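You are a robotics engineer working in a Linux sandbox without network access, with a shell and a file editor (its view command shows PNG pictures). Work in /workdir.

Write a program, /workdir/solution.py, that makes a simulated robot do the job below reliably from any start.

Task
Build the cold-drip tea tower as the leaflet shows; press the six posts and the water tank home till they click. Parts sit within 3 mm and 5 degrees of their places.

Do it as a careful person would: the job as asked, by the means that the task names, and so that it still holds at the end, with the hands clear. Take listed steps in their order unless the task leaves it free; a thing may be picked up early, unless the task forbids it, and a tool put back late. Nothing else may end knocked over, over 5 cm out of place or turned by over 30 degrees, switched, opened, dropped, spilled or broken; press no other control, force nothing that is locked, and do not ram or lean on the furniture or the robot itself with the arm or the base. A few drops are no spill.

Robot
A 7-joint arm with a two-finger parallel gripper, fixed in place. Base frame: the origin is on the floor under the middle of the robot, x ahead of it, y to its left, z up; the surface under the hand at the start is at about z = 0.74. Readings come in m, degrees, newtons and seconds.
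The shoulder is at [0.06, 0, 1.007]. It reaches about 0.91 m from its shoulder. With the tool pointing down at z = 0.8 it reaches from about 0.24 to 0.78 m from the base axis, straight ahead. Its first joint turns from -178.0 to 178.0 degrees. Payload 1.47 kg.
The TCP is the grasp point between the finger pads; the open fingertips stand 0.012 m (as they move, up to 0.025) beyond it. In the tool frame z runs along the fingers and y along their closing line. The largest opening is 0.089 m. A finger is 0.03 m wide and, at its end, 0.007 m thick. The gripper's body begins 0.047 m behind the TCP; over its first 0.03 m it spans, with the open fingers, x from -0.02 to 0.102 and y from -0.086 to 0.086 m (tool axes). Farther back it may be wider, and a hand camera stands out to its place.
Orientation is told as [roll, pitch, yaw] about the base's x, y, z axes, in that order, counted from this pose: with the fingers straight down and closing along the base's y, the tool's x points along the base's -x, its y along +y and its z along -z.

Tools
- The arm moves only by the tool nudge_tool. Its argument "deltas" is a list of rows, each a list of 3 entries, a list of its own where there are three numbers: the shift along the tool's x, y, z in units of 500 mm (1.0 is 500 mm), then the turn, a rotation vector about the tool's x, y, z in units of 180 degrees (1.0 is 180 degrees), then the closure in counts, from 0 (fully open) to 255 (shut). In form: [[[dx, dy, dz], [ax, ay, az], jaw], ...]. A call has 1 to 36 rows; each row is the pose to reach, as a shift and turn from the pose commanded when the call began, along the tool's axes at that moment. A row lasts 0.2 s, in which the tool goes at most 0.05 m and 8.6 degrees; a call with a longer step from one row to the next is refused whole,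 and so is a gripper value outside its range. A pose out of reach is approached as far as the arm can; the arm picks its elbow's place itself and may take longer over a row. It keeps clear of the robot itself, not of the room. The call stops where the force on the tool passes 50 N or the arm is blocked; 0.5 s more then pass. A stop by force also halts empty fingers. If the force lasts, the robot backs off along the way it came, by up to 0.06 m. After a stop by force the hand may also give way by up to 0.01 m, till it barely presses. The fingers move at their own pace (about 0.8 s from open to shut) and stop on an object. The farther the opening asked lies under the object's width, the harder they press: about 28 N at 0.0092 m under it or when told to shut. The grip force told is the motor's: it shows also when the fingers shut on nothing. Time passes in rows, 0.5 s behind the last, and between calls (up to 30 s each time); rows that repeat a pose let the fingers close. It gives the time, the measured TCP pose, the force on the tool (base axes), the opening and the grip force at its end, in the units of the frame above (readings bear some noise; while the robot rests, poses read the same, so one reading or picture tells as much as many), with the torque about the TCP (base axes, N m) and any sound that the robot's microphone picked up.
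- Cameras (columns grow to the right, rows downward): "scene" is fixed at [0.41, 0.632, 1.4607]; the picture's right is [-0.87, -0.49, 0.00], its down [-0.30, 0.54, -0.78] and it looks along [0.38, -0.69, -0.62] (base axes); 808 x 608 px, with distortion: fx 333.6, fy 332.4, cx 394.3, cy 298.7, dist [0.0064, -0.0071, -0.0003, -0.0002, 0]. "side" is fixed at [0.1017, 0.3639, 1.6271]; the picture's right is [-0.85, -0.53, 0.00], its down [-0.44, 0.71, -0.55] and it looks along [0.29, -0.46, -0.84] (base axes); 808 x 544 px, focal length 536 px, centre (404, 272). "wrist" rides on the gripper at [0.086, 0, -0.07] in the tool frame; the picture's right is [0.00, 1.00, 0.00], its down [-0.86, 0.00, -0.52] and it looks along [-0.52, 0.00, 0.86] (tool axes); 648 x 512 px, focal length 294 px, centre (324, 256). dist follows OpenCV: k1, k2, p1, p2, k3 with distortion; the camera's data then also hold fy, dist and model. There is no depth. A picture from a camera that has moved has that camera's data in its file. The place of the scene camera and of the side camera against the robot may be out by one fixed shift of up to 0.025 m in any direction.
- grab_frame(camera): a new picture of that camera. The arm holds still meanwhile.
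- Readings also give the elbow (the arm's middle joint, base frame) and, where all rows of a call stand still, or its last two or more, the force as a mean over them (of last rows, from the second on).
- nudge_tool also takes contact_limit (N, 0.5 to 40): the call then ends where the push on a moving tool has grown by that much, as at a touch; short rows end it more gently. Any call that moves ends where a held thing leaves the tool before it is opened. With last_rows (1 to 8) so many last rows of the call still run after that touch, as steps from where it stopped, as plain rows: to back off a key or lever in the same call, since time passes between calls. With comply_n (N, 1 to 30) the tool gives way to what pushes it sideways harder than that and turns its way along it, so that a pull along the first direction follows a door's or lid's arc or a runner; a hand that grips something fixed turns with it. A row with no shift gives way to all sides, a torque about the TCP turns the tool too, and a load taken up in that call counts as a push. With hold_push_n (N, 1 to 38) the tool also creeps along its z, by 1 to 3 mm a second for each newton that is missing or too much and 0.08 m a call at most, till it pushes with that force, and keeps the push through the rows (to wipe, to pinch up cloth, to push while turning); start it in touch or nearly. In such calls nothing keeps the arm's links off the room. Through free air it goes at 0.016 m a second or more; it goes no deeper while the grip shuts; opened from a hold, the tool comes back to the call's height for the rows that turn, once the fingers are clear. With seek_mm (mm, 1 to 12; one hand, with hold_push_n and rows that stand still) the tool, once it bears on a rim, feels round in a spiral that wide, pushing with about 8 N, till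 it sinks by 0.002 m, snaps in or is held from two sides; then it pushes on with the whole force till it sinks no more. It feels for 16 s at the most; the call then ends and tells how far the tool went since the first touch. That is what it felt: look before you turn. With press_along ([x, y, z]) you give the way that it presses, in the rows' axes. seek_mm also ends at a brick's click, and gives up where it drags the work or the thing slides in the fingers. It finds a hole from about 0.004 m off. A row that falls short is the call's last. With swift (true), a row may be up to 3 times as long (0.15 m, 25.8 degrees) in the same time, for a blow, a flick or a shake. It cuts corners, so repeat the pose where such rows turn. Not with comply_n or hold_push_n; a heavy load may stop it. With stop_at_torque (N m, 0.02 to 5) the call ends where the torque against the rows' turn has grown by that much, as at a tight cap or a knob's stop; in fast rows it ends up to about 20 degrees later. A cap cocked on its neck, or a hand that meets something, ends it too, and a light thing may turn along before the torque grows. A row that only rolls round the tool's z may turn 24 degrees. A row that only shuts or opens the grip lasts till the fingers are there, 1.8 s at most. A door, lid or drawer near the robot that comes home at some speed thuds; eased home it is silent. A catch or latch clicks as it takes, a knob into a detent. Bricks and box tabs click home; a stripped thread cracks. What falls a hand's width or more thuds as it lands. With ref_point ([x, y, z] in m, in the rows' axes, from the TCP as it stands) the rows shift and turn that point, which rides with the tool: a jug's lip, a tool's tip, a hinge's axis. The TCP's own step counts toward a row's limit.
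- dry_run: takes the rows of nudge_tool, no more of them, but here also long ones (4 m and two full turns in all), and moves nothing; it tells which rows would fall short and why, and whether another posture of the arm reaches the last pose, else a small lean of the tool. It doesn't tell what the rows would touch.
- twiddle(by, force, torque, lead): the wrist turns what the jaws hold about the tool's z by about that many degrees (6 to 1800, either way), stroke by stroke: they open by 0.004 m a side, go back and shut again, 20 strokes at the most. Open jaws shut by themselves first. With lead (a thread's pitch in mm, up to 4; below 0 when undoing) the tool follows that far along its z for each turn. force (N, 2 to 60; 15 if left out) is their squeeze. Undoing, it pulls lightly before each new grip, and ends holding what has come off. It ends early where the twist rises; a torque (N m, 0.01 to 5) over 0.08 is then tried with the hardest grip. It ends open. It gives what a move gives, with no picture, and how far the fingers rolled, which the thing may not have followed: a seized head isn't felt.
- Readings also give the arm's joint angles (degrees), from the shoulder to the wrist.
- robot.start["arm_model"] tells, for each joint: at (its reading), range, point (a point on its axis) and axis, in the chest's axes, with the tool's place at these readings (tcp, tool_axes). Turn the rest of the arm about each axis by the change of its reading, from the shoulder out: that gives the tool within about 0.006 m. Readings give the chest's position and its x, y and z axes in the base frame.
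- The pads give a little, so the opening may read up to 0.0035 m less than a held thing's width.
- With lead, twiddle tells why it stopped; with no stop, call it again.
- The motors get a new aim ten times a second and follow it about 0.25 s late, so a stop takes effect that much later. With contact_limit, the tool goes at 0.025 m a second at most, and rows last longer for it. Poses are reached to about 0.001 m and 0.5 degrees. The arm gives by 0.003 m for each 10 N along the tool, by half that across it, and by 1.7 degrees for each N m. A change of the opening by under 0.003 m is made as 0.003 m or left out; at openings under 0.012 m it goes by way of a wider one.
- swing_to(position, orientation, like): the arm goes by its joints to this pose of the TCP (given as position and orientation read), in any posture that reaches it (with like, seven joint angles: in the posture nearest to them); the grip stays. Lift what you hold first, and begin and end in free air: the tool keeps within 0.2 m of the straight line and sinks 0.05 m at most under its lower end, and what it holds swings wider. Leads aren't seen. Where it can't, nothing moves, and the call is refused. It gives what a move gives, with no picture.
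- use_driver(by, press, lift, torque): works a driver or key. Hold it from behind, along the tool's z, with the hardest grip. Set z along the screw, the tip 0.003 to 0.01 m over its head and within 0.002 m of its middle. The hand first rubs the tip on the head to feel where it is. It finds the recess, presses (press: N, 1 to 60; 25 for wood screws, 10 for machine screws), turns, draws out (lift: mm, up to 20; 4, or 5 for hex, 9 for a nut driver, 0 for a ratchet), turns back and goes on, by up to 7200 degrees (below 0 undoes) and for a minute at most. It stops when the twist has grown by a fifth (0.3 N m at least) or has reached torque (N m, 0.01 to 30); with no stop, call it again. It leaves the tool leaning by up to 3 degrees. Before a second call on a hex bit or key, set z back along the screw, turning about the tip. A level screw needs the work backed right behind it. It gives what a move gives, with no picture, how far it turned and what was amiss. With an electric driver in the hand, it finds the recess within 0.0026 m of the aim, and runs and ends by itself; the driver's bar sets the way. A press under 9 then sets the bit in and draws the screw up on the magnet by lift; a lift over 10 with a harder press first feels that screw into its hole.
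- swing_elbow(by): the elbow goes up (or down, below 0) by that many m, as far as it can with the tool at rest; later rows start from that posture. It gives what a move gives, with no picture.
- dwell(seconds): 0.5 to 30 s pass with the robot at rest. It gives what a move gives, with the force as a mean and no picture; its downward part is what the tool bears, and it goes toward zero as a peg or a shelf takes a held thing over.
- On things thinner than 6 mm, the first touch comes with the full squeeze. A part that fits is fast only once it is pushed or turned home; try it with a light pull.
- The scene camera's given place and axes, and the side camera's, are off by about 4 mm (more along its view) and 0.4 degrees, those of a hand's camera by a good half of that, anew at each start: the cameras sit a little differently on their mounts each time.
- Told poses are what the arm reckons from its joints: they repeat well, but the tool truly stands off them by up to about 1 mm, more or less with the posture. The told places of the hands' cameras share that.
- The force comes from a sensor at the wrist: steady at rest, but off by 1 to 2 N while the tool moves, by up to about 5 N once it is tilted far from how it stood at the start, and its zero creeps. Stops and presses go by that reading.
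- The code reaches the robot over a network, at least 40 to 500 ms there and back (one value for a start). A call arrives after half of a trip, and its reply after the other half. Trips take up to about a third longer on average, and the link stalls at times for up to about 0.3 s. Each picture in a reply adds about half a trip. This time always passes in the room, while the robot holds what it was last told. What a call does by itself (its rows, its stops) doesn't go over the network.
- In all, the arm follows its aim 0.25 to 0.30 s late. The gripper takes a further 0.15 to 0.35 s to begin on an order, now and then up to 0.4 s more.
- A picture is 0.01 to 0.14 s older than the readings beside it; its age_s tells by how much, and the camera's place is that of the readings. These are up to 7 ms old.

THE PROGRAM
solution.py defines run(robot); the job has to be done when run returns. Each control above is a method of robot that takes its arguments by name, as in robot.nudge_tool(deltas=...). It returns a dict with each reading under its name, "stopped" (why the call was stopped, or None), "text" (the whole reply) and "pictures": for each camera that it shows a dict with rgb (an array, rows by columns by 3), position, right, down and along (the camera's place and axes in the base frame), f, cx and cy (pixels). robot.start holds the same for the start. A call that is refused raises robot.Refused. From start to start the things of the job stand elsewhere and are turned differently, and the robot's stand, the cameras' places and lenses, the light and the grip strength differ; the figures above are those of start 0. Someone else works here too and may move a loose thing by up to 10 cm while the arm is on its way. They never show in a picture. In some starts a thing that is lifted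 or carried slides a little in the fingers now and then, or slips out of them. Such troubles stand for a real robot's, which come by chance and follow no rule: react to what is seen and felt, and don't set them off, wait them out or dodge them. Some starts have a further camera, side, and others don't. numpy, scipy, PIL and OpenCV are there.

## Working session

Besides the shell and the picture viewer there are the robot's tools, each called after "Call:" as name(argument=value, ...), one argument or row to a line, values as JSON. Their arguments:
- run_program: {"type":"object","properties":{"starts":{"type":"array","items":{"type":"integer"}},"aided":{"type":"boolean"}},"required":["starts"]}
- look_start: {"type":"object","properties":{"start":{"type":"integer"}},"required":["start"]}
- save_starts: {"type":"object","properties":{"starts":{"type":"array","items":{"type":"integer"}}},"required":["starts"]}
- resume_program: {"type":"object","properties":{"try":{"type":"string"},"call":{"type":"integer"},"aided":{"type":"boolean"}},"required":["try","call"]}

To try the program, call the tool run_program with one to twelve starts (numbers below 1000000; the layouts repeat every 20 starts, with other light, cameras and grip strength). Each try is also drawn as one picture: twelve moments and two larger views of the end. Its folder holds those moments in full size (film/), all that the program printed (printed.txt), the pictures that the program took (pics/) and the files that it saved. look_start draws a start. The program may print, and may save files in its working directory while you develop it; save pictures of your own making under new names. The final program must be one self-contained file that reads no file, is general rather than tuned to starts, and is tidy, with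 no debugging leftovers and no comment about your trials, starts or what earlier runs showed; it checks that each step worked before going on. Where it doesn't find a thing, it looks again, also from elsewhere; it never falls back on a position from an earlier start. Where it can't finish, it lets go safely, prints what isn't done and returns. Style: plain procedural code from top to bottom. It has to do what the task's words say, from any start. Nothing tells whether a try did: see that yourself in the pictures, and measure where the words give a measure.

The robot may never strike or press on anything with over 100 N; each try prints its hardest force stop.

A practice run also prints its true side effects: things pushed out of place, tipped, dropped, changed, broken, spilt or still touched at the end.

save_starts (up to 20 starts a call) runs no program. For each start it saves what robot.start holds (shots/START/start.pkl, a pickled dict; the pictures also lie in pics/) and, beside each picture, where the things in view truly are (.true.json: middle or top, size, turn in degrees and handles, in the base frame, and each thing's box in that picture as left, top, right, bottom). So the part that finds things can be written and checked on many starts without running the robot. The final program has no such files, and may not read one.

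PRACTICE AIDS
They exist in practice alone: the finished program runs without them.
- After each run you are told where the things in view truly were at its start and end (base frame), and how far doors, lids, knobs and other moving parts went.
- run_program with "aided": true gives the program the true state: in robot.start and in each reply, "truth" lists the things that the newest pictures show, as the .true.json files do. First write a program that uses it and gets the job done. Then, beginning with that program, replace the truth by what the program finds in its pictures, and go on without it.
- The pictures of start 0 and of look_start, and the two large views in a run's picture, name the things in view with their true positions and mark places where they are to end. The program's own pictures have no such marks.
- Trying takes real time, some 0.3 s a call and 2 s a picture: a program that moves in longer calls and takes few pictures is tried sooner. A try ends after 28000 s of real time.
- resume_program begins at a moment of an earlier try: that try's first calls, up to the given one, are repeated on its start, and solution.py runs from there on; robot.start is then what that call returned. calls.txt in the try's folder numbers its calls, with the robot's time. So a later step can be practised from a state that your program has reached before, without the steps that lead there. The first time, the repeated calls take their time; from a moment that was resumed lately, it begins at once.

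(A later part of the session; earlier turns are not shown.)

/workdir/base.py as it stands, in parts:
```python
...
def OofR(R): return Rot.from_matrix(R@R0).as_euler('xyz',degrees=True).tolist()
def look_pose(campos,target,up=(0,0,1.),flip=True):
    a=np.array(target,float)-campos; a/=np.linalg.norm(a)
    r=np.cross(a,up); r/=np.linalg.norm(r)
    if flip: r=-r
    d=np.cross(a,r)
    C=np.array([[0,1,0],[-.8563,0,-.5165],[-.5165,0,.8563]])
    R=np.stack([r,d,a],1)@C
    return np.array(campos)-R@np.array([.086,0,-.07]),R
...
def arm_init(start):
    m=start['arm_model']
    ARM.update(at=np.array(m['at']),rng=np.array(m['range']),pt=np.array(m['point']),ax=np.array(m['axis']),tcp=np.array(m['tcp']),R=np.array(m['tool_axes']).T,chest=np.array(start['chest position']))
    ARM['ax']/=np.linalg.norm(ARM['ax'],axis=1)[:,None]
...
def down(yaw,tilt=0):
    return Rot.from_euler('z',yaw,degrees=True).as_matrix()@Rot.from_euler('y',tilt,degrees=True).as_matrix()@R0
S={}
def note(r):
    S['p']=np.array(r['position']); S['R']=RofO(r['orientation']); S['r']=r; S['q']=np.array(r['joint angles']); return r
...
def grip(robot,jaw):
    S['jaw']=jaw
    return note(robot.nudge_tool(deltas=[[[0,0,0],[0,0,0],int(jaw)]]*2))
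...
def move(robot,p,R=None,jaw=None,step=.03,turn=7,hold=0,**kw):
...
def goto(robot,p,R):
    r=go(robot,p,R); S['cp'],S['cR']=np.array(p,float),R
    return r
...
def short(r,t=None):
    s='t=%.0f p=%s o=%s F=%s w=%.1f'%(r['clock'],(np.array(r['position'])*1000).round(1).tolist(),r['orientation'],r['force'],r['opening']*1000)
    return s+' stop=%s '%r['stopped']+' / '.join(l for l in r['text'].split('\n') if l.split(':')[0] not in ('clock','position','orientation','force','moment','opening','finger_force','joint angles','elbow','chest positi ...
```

View /workdir/v/a.png

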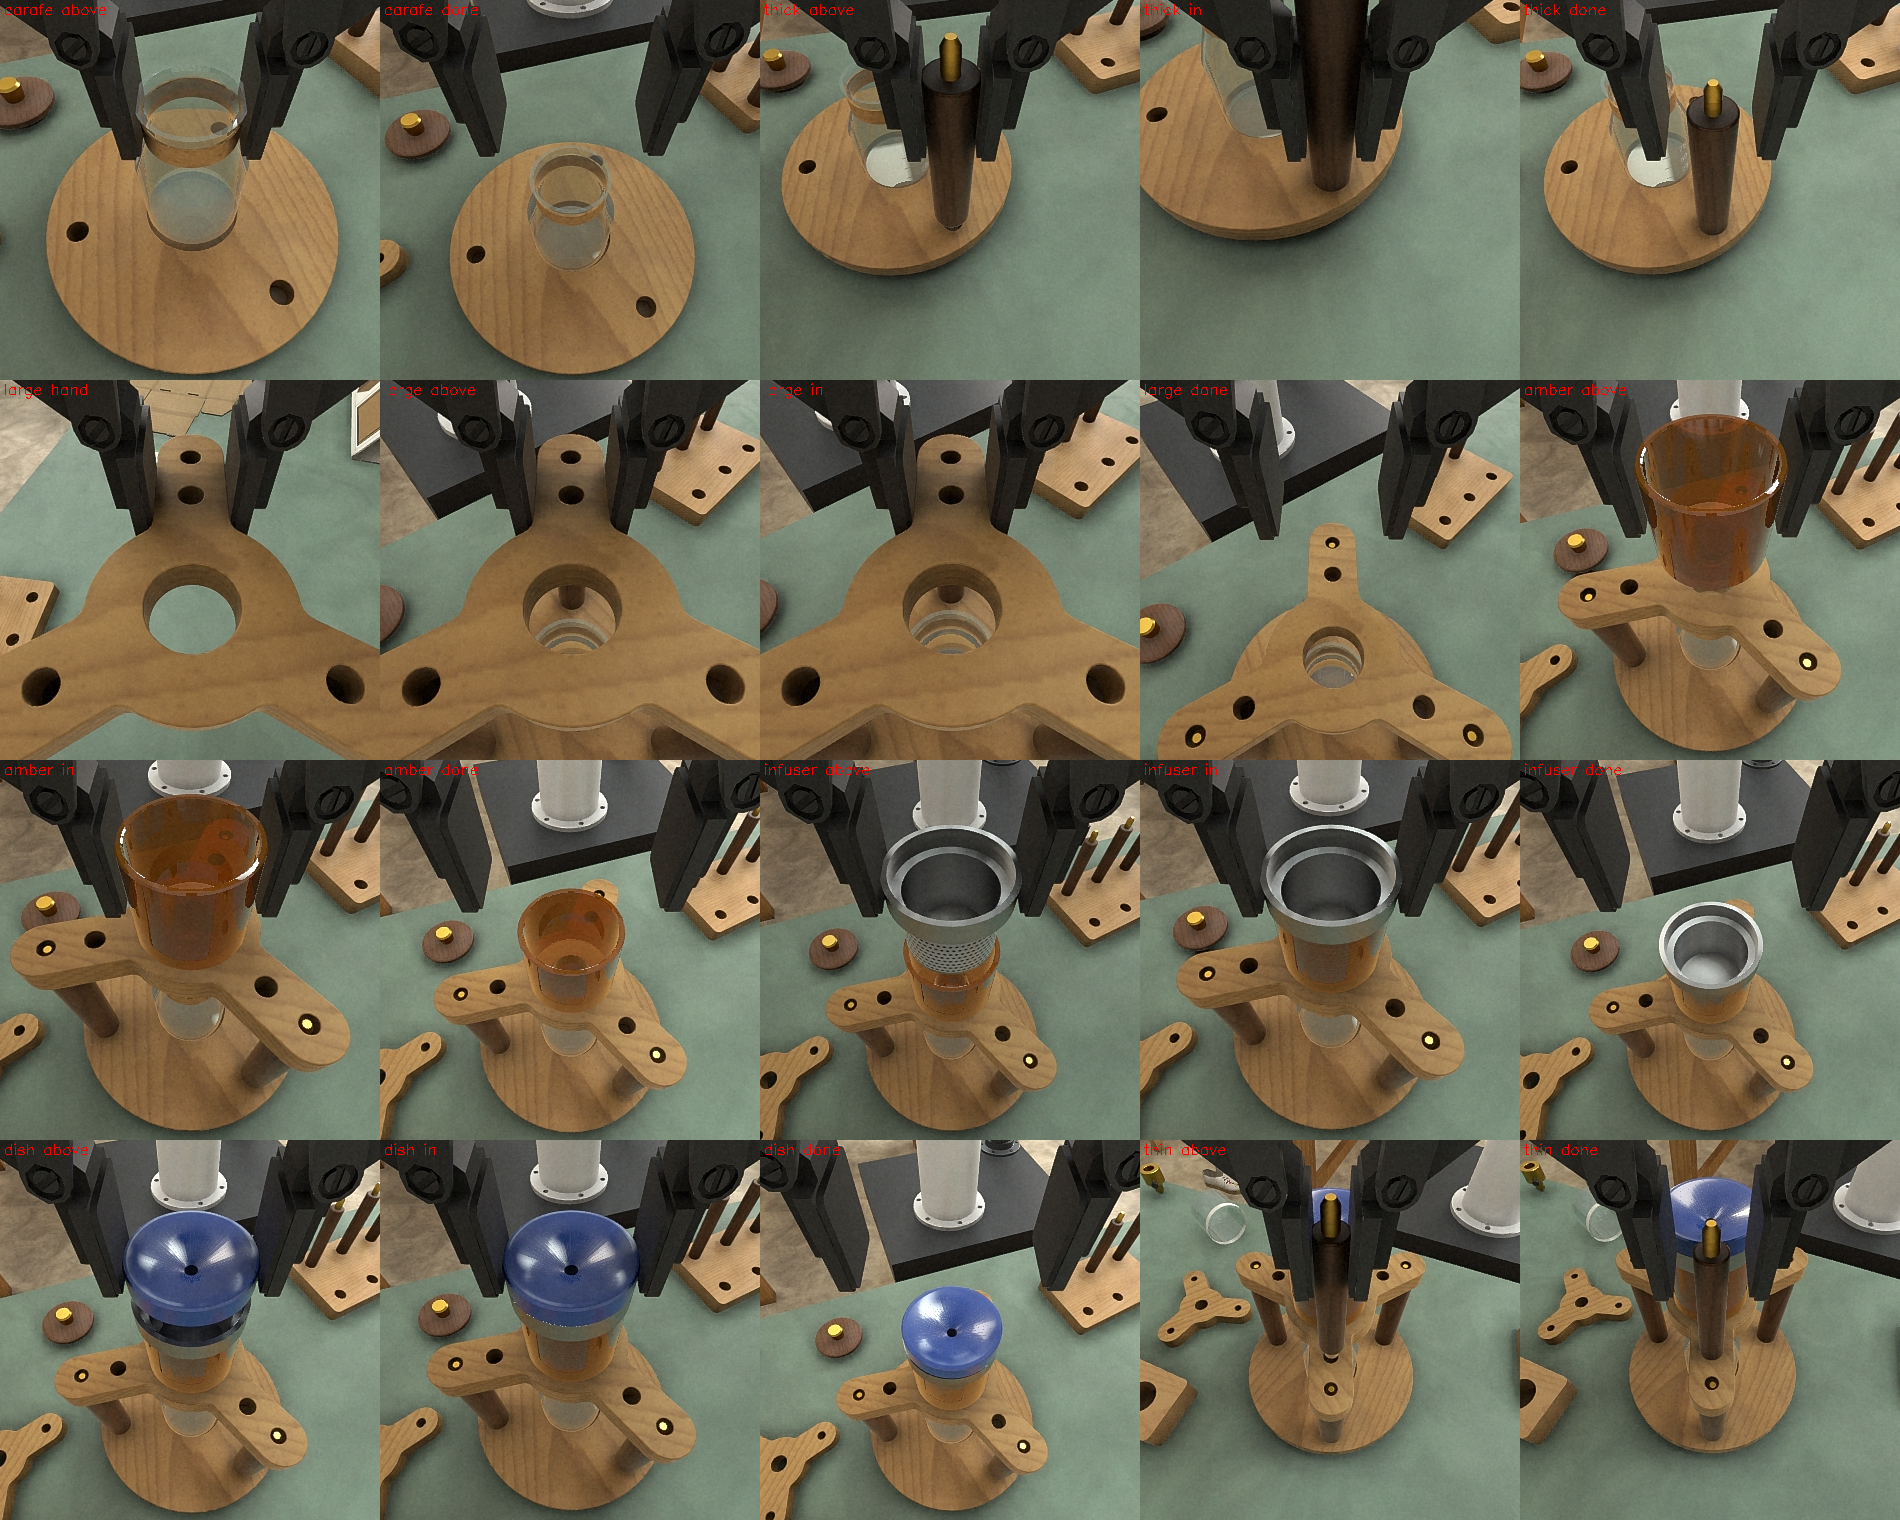

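View /workdir/v/b.png

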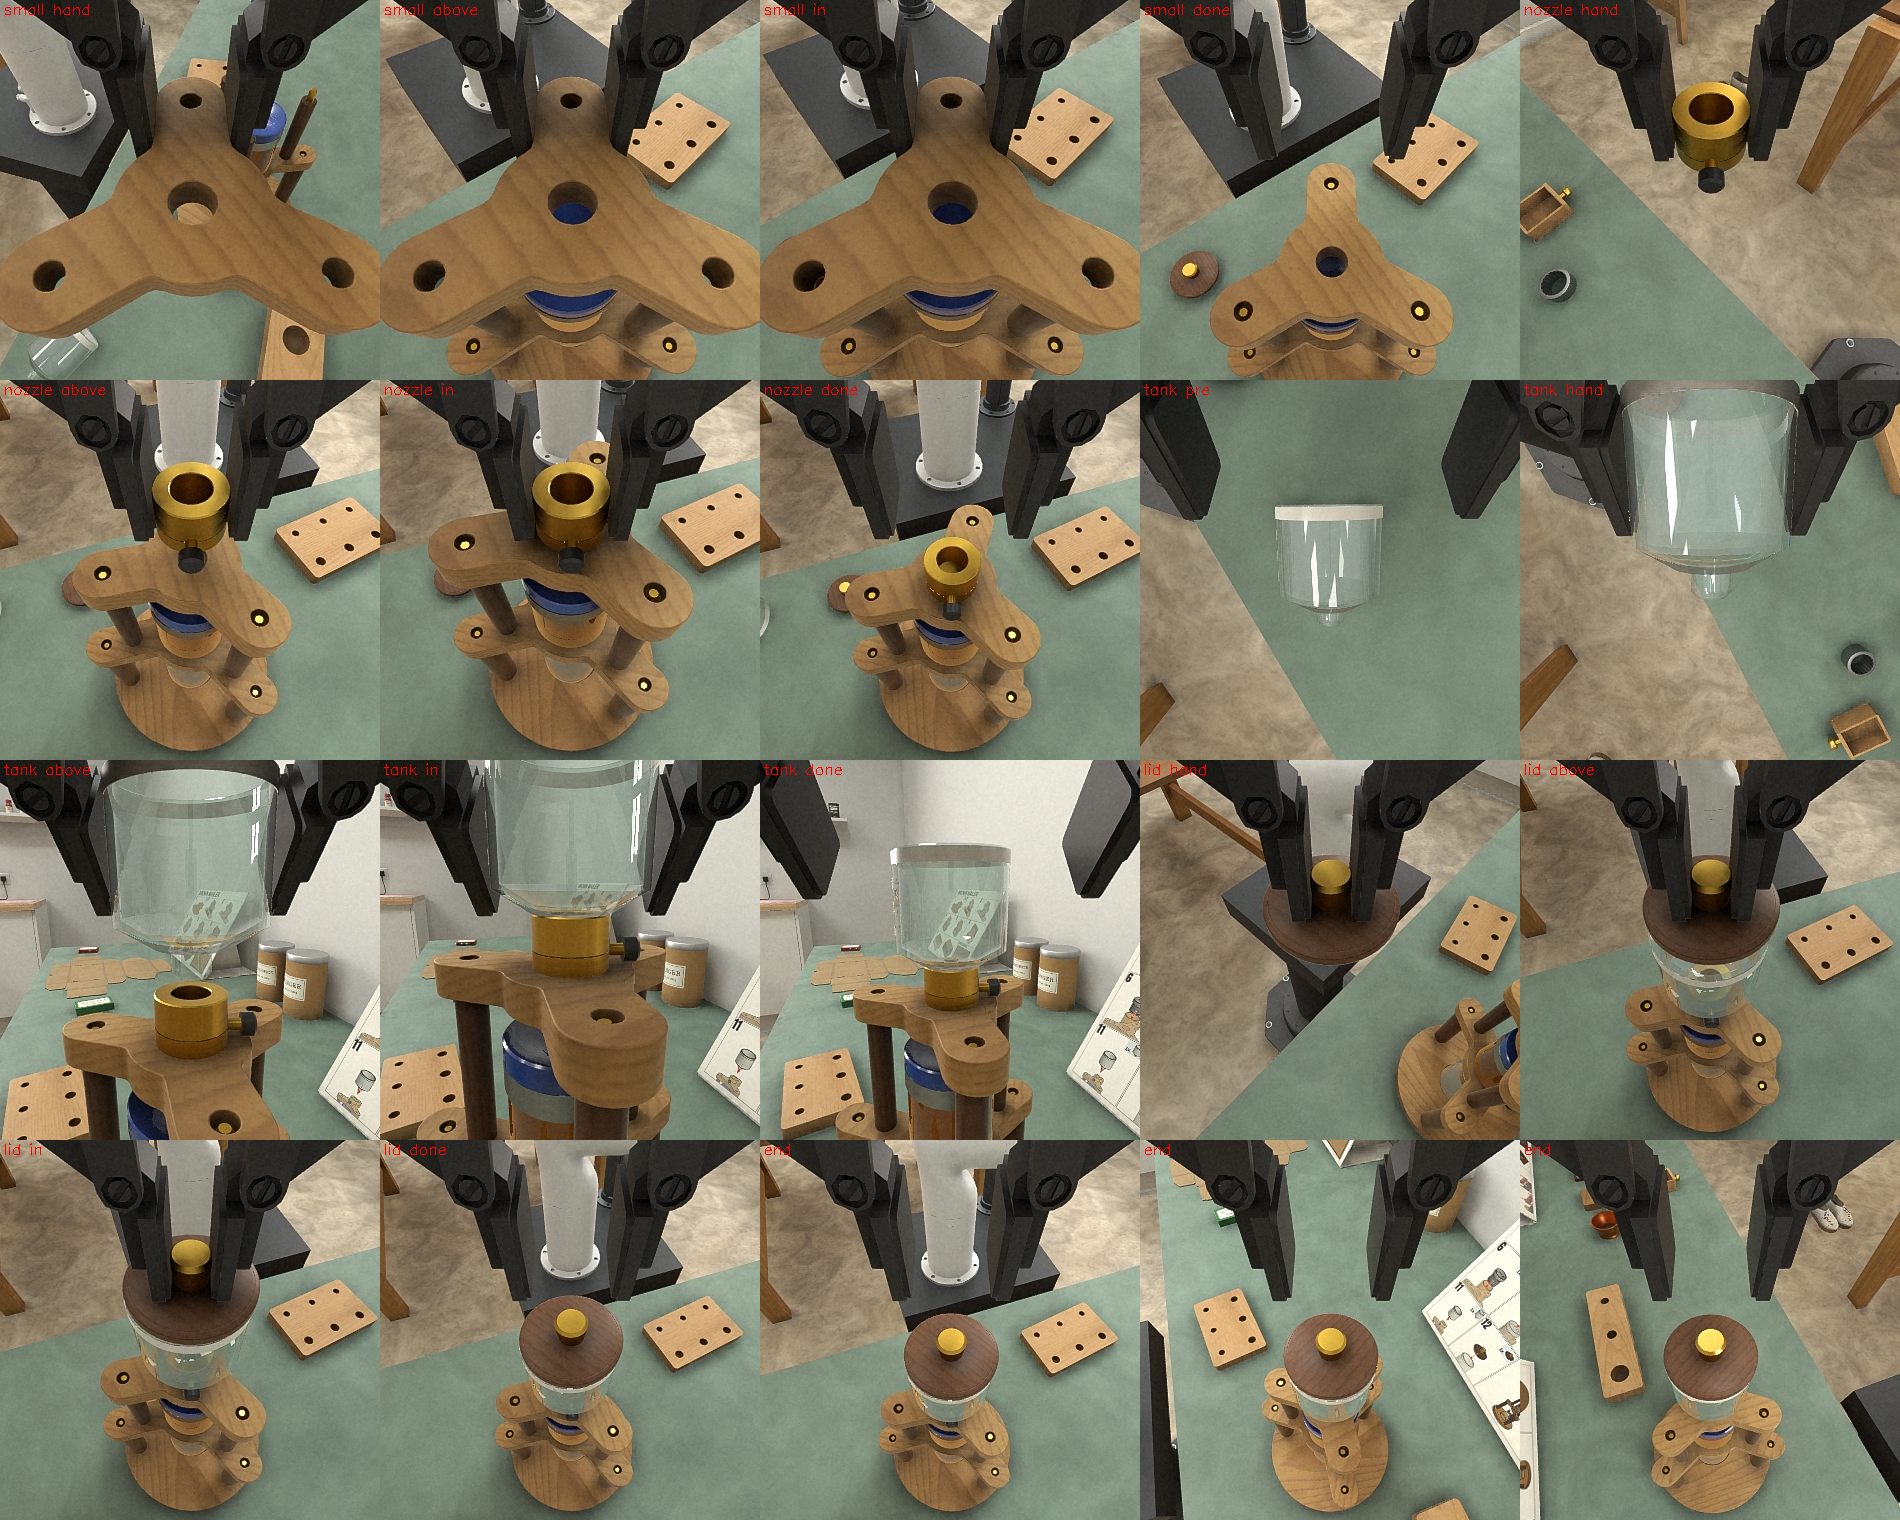

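```bash
cd /workdir; cp solution.py exp_assemble0.py; cat base.py > solution.py; cat >> solution.py <<'E'
def run(robot):
    arm_init(robot.start); note(robot.start); S['jaw']=0; S['cp']=S['p'].copy(); S['cR']=S['R'].copy()
    OUT=[]
    def snap(tag,c='wrist'):
        r=robot.grab_frame(camera=c); OUT.append((tag,r['pictures'][c],S['p'].copy(),S['R'].copy(),S['r']['opening'],S['q'].copy()))
    sc=robot.start['pictures']['side']
    goto(robot,[.35,0,1.2],down(180))
    for xt in (sc['along'],sc['right'],-sc['right']):
        zt=sc['down']; Rs=np.stack([xt,np.cross(zt,xt),zt],1)
        u,_,vt=np.linalg.svd(Rs); Rs=u@vt
        if goto(robot,sc['position']+sc['along']*.36+zt*.12,Rs):
            for j in (0,110,255):
                grip(robot,j); snap('g','side')
    grip(robot,0)
    goto(robot,[.35,0,1.2],down(180))
    for (y,z,d) in ((-0.31,0.855,.12),(-0.25,0.855,.12),(-.17,.79,.135),(0.0,.79,.135),(-.28,.79,.135)):
        tg=np.array([.668+(z-.74)*.70,y,z]); n=np.array([-.80,0,.60])
        p,R=look_pose(tg+n*d,tg+[0,0,.035])
        print(p,OofR(R))
        goto(robot,p+[-.06,0,.08],R); move(robot,p,R,contact_limit=3); print(short(S['r'])); snap('leaf'); move(robot,p+[-.06,0,.08],R)
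    pickle.dump(OUT,open('views.pkl','wb'))
E
```

```text
(no output)
```

Call:
run_program(
  starts=[0],
  aided=true,
)

```text
start 0: the program ran to its end; ended at 81 s after 43 calls; force stops 0; side effects: none; picture: runs/008_start0/film.png
truly, at the start (base frame, m): tower foot middle [0.421, -0.123, 0.751], turned 174.0 degrees; small carafe middle [0.271, -0.059, 0.779], turned 133.0 degrees; large oak shelf middle [0.541, 0.152, 0.747], turned 16.0 degrees; amber brewing glass middle [0.599, -0.298, 0.775], turned -60.0 degrees; steel infuser middle [0.354, -0.485, 0.763], turned 58.0 degrees; drip dish middle [0.442, -0.498, 0.748], turned 6.0 degrees; small oak shelf middle [0.397, -0.311, 0.747], turned 137.0 degrees; drip nozzle middle [0.232, -0.515, 0.761], turned 136.0 degrees; tank lid middle [0.271, -0.224, 0.753], turned 180.0 degrees; thick post middle [0.333, 0.197, 0.808], turned -82.0 degrees; thick post middle [0.34, 0.146, 0.808], turned -82.0 degrees; thick post middle [0.347, 0.094, 0.808], turned -82.0 degrees; thin post middle [0.277, 0.19, 0.8], turned -82.0 degrees; thin post middle [0.284, 0.138, 0.8], turned -82.0 degrees; thin post middle [0.292, 0.087, 0.8], turned -82.0 degrees; water tank middle [0.267, -0.371, 0.769], turned -26.0 degrees
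truly, at the end (base frame, m): tower foot middle [0.421, -0.123, 0.751], turned 174.0 degrees; small carafe middle [0.271, -0.059, 0.779], turned 133.0 degrees; large oak shelf middle [0.541, 0.152, 0.747], turned 16.0 degrees; amber brewing glass middle [0.599, -0.298, 0.775], turned -60.0 degrees; steel infuser middle [0.354, -0.485, 0.763], turned 58.0 degrees; drip dish middle [0.442, -0.498, 0.748], turned 6.0 degrees; small oak shelf middle [0.397, -0.311, 0.747], turned 137.0 degrees; drip nozzle middle [0.232, -0.515, 0.761], turned 136.0 degrees; tank lid middle [0.271, -0.224, 0.753], turned 180.0 degrees; thick post middle [0.333, 0.197, 0.808], turned -82.0 degrees; thick post middle [0.34, 0.146, 0.808], turned -82.0 degrees; thick post middle [0.347, 0.094, 0.808], turned -82.0 degrees; thin post middle [0.277, 0.19, 0.8], turned -82.0 degrees; thin post middle [0.284, 0.138, 0.8], turned -82.0 degrees; thin post middle [0.292, 0.087, 0.8], turned -82.0 degrees; water tank middle [0.267, -0.371, 0.769], turned -26.0 degrees
[ 0.76335917 -0.31        0.92444772] [0.0, -37.8251151220913, 0.0]
t=48 p=[759.5, -310.6, 930.1] o=[0.1, -37.7, 0.0] F=[0.4, -0.3, 0.3] w=88.9 stop=stopped in row 4: the force on the tool changed by as much as was asked; the commanded pose now lies on the row's line, as far along as the tool got stopped in row 4: the force on the tool changed by as much as was asked; the commanded pose now lies on the row's line, as far along as the tool got['stopped in row 4']
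[ 0.76335917 -0.25        0.92444772] [0.0, -37.8251151220913, 0.0]
t=56 p=[761.3, -250.2, 926.7] o=[0.0, -37.9, 0.1] F=[0.1, 0.0, 0.5] w=88.9 stop=stopped in row 4: the force on the tool changed by as much as was asked; the commanded pose now lies on the row's line, as far along as the tool got stopped in row 4: the force on the tool changed by as much as was asked; the commanded pose now lies on the row's line, as far along as the tool got['stopped in row 4']
[ 0.70570336 -0.17        0.86459403] [0.0, -35.83219698925337, 0.0]
t=64 p=[706.2, -170.0, 865.0] o=[-0.1, -36.0, 0.2] F=[0.1, -0.2, 0.1] w=88.9 stop=None 
[0.70570336 0.         0.86459403] [0.0, -35.83219698925337, 0.0]
no ik [0.64570336 0.         0.94459403] [0.0, -35.83219698925337, 0.0]
t=70 p=[706.1, -170.1, 865.1] o=[-0.1, -36.0, 0.2] F=[0.3, -0.1, 0.4] w=88.9 stop=None 
[ 0.70570336 -0.28        0.86459403] [0.0, -35.83219698925337, 0.0]
t=79 p=[705.5, -279.6, 864.5] o=[-0.2, -35.8, 0.2] F=[-0.1, 0.7, 0.2] w=88.9 stop=None
```

```bash
cd /workdir; ls; cat base.py; ls runs; cat runs/008_start0/printed.txt | head -50
```

```text
base.py
cal4.pkl
crops.py
exp_assemble0.py
geo.py
m1.py
m2.py
m3.py
meas.py
mont.py
pics
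runs
shots
show.py
solution.py
start0
tab.py
v
import numpy as np, cv2, pickle, json
from scipy.spatial.transform import Rotation as Rot
R0=np.diag([-1.,1.,-1.])
def RofO(o): return Rot.from_euler('xyz',o,degrees=True).as_matrix()@R0
def OofR(R): return Rot.from_matrix(R@R0).as_euler('xyz',degrees=True).tolist()
def look_pose(campos,target,up=(0,0,1.),flip=True):
    a=np.array(target,float)-campos; a/=np.linalg.norm(a)
    r=np.cross(a,up); r/=np.linalg.norm(r)
    if flip: r=-r
    d=np.cross(a,r)
    C=np.array([[0,1,0],[-.8563,0,-.5165],[-.5165,0,.8563]])
    R=np.stack([r,d,a],1)@C
    return np.array(campos)-R@np.array([.086,0,-.07]),R
ARM={}
def arm_init(start):
    m=start['arm_model']
    ARM.update(at=np.array(m['at']),rng=np.array(m['range']),pt=np.array(m['point']),ax=np.array(m['axis']),tcp=np.array(m['tcp']),R=np.array(m['tool_axes']).T,chest=np.array(start['chest position']))
    ARM['ax']/=np.linalg.norm(ARM['ax'],axis=1)[:,None]
def fk(q):
    R=np.eye(3); t=ARM['chest'].copy(); P=[];A=[]
    Rs=Rot.from_rotvec(ARM['ax']*np.radians(q-ARM['at'])[:,None]).as_matrix()
    for i in range(7):
        P.append(R@ARM['pt'][i]+t); A.append(R@ARM['ax'][i])
        t=t+R@(ARM['pt'][i]-Rs[i]@ARM['pt'][i]); R=R@Rs[i]
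    return R@ARM['tcp']+t,R@ARM['R'],np.array(P),np.array(A)
def ik(p,R,q0=None):
    az=np.degrees(np.arctan2(p[1],p[0]-.06))
    best=None
    seeds=[q0] if q0 is not None else [np.array([az,10,0,100,0,70,j7]) for j7 in (-120,0,120)]
    for s in seeds:
        q=np.array(s,float)
        for it in range(60):
            t,Rq,P,A=fk(q)
            e=np.r_[p-t,0.3*Rot.from_matrix(R@Rq.T).as_rotvec()]
            J=np.r_[np.cross(A,t-P).T,0.3*A.T]
            W=np.array([1,1,.4,1,1,1,1.])
            Jw=J*W
            Ji=Jw.T@np.linalg.inv(Jw@Jw.T+1e-4*np.eye(6))
            dq=W*(Ji@e)
            dq*=min(1,0.4/np.abs(dq).max())
            q=np.clip(q+np.degrees(dq),ARM['rng'][:,0]+2,ARM['rng'][:,1]-2)
            if np.linalg.norm(e)<2e-4: break
        if np.linalg.norm(e)<1e-3:
            c=abs(q[2])+abs(q[4])*.5+abs(q[6])*.1
            if best is None or c<best[0]: best=(c,q)
    return None if best is None else best[1]
def swing(robot,p,R):
    q=ik(np.array(p),R)
    if q is None: print('no ik',p,OofR(R)); return None
    try: return robot.swing_to(position=list(map(float,p)),orientation=OofR(R),like=q.tolist())
    except robot.Refused as e: print('refused',e); return None
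def down(yaw,tilt=0):
    return Rot.from_euler('z',yaw,degrees=True).as_matrix()@Rot.from_euler('y',tilt,degrees=True).as_matrix()@R0
S={}
def note(r):
    S['p']=np.array(r['position']); S['R']=RofO(r['orientation']); S['r']=r; S['q']=np.array(r['joint angles']); return r
def counts(w): return float(np.clip((0.089-w)/0.089*255,0,255))
def tip(w):
    s=(w/2-0.009035)/0.055
    return 0.012+0.055*np.sqrt(1-s*s)-0.04204
def line(robot,p,R=None,jaw=None,step=.03,turn=7,hold=0,**kw):
    R=S['R'] if R is None else R
    if jaw is not None: S['jaw']=jaw
    d=S['R'].T@(np.array(p)-S['p']); a=Rot.from_matrix(S['R'].T@R).as_rotvec(degrees=True)
    n=int(min(36-hold,max(1,np.ceil(np.linalg.norm(d)/step),np.ceil(np.linalg.norm(a)/turn))))
    rows=[[(d*k/n/.5).tolist(),(a*k/n/180).tolist(),int(S['jaw'])] for k in list(range(1,n+1))+[n]*hold]
    return note(robot.nudge_tool(deltas=rows,**kw))
def grip(robot,jaw):
    S['jaw']=jaw
    return note(robot.nudge_tool(deltas=[[[0,0,0],[0,0,0],int(jaw)]]*2))
def brief(r): return ' '.join(f"{k}={r.get(k)}" for k in ('clock','position','orientation','force','moment','opening','finger_force','stopped'))+' | '+' / '.join(l for l in r['text'].split('\n') if l.split(':')[0] not in ('clock','position','orientation','force','moment','opening','finger_force','joint angles','elbow','chest position','chest axes'))
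def go(robot,p,R):
    r=swing(robot,p,R)
    if r is not None: note(r)
    return r
def move(robot,p,R=None,jaw=None,step=.03,turn=7,hold=0,**kw):
    R=S['cR'] if R is None else R
    if jaw is not None: S['jaw']=jaw
    d=S['cR'].T@(np.array(p)-S['cp']); a=Rot.from_matrix(S['cR'].T@R).as_rotvec(degrees=True)
    n=int(min(36-hold,max(1,np.ceil(np.linalg.norm(d)/step),np.ceil(np.linalg.norm(a)/turn))))
    rows=[[(d*k/n/.5).tolist(),(a*k/n/180).tolist(),int(S['jaw'])] for k in list(range(1,n+1))+[n]*hold]
    r=note(robot.nudge_tool(deltas=rows,**kw))
    if r['stopped'] or 'hold_push_n' in kw or np.linalg.norm(S['p']-p)>.002: S['cp'],S['cR']=S['p'].copy(),S['R'].copy()
    else: S['cp'],S['cR']=np.array(p,float),R
    return r
def goto(robot,p,R):
    r=go(robot,p,R); S['cp'],S['cR']=np.array(p,float),R
    return r
def settle(robot,p,R,n=4):
    for k in range(n):
        e=np.array(p)-S['p']
        if np.linalg.norm(e[:2])<.0004: break
        move(robot,S['cp']+.7*e*[1,1,0],hold=1)
def short(r,t=None):
    s='t=%.0f p=%s o=%s F=%s w=%.1f'%(r['clock'],(np.array(r['position'])*1000).round(1).tolist(),r['orientation'],r['force'],r['opening']*1000)
    return s+' stop=%s '%r['stopped']+' / '.join(l for l in r['text'].split('\n') if l.split(':')[0] not in ('clock','position','orientation','force','moment','opening','finger_force','joint angles','elbow','chest position','chest axes','mean force') and not l.startswith('joints allow'))+str([k for k in r if k not in ['stopped', 'text', 'clock', 'position', 'orientation', 'force', 'mean force', 'moment', 'opening', 'finger_force', 'joint angles', 'elbow', 'chest position', 'chest axes', 'pictures','truth'] and not k.startswith('joints')] or '')
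002_start1
003_start0
004_start0
005_start0
006_start0
007_start0
008_start0
[ 0.76335917 -0.31        0.92444772] [0.0, -37.8251151220913, 0.0]
t=48 p=[759.5, -310.6, 930.1] o=[0.1, -37.7, 0.0] F=[0.4, -0.3, 0.3] w=88.9 stop=stopped in row 4: the force on the tool changed by as much as was asked; the commanded pose now lies on the row's line, as far along as the tool got stopped in row 4: the force on the tool changed by as much as was asked; the commanded pose now lies on the row's line, as far along as the tool got['stopped in row 4']
[ 0.76335917 -0.25        0.92444772] [0.0, -37.8251151220913, 0.0]
t=56 p=[761.3, -250.2, 926.7] o=[0.0, -37.9, 0.1] F=[0.1, 0.0, 0.5] w=88.9 stop=stopped in row 4: the force on the tool changed by as much as was asked; the commanded pose now lies on the row's line, as far along as the tool got stopped in row 4: the force on the tool changed by as much as was asked; the commanded pose now lies on the row's line, as far along as the tool got['stopped in row 4']
[ 0.70570336 -0.17        0.86459403] [0.0, -35.83219698925337, 0.0]
t=64 p=[706.2, -170.0, 865.0] o=[-0.1, -36.0, 0.2] F=[0.1, -0.2, 0.1] w=88.9 stop=None 
[0.70570336 0.         0.86459403] [0.0, -35.83219698925337, 0.0]
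no ik [0.64570336 0.         0.94459403] [0.0, -35.83219698925337, 0.0]
t=70 p=[706.1, -170.1, 865.1] o=[-0.1, -36.0, 0.2] F=[0.3, -0.1, 0.4] w=88.9 stop=None 
[ 0.70570336 -0.28        0.86459403] [0.0, -35.83219698925337, 0.0]
t=79 p=[705.5, -279.6, 864.5] o=[-0.2, -35.8, 0.2] F=[-0.1, 0.7, 0.2] w=88.9 stop=None 
```

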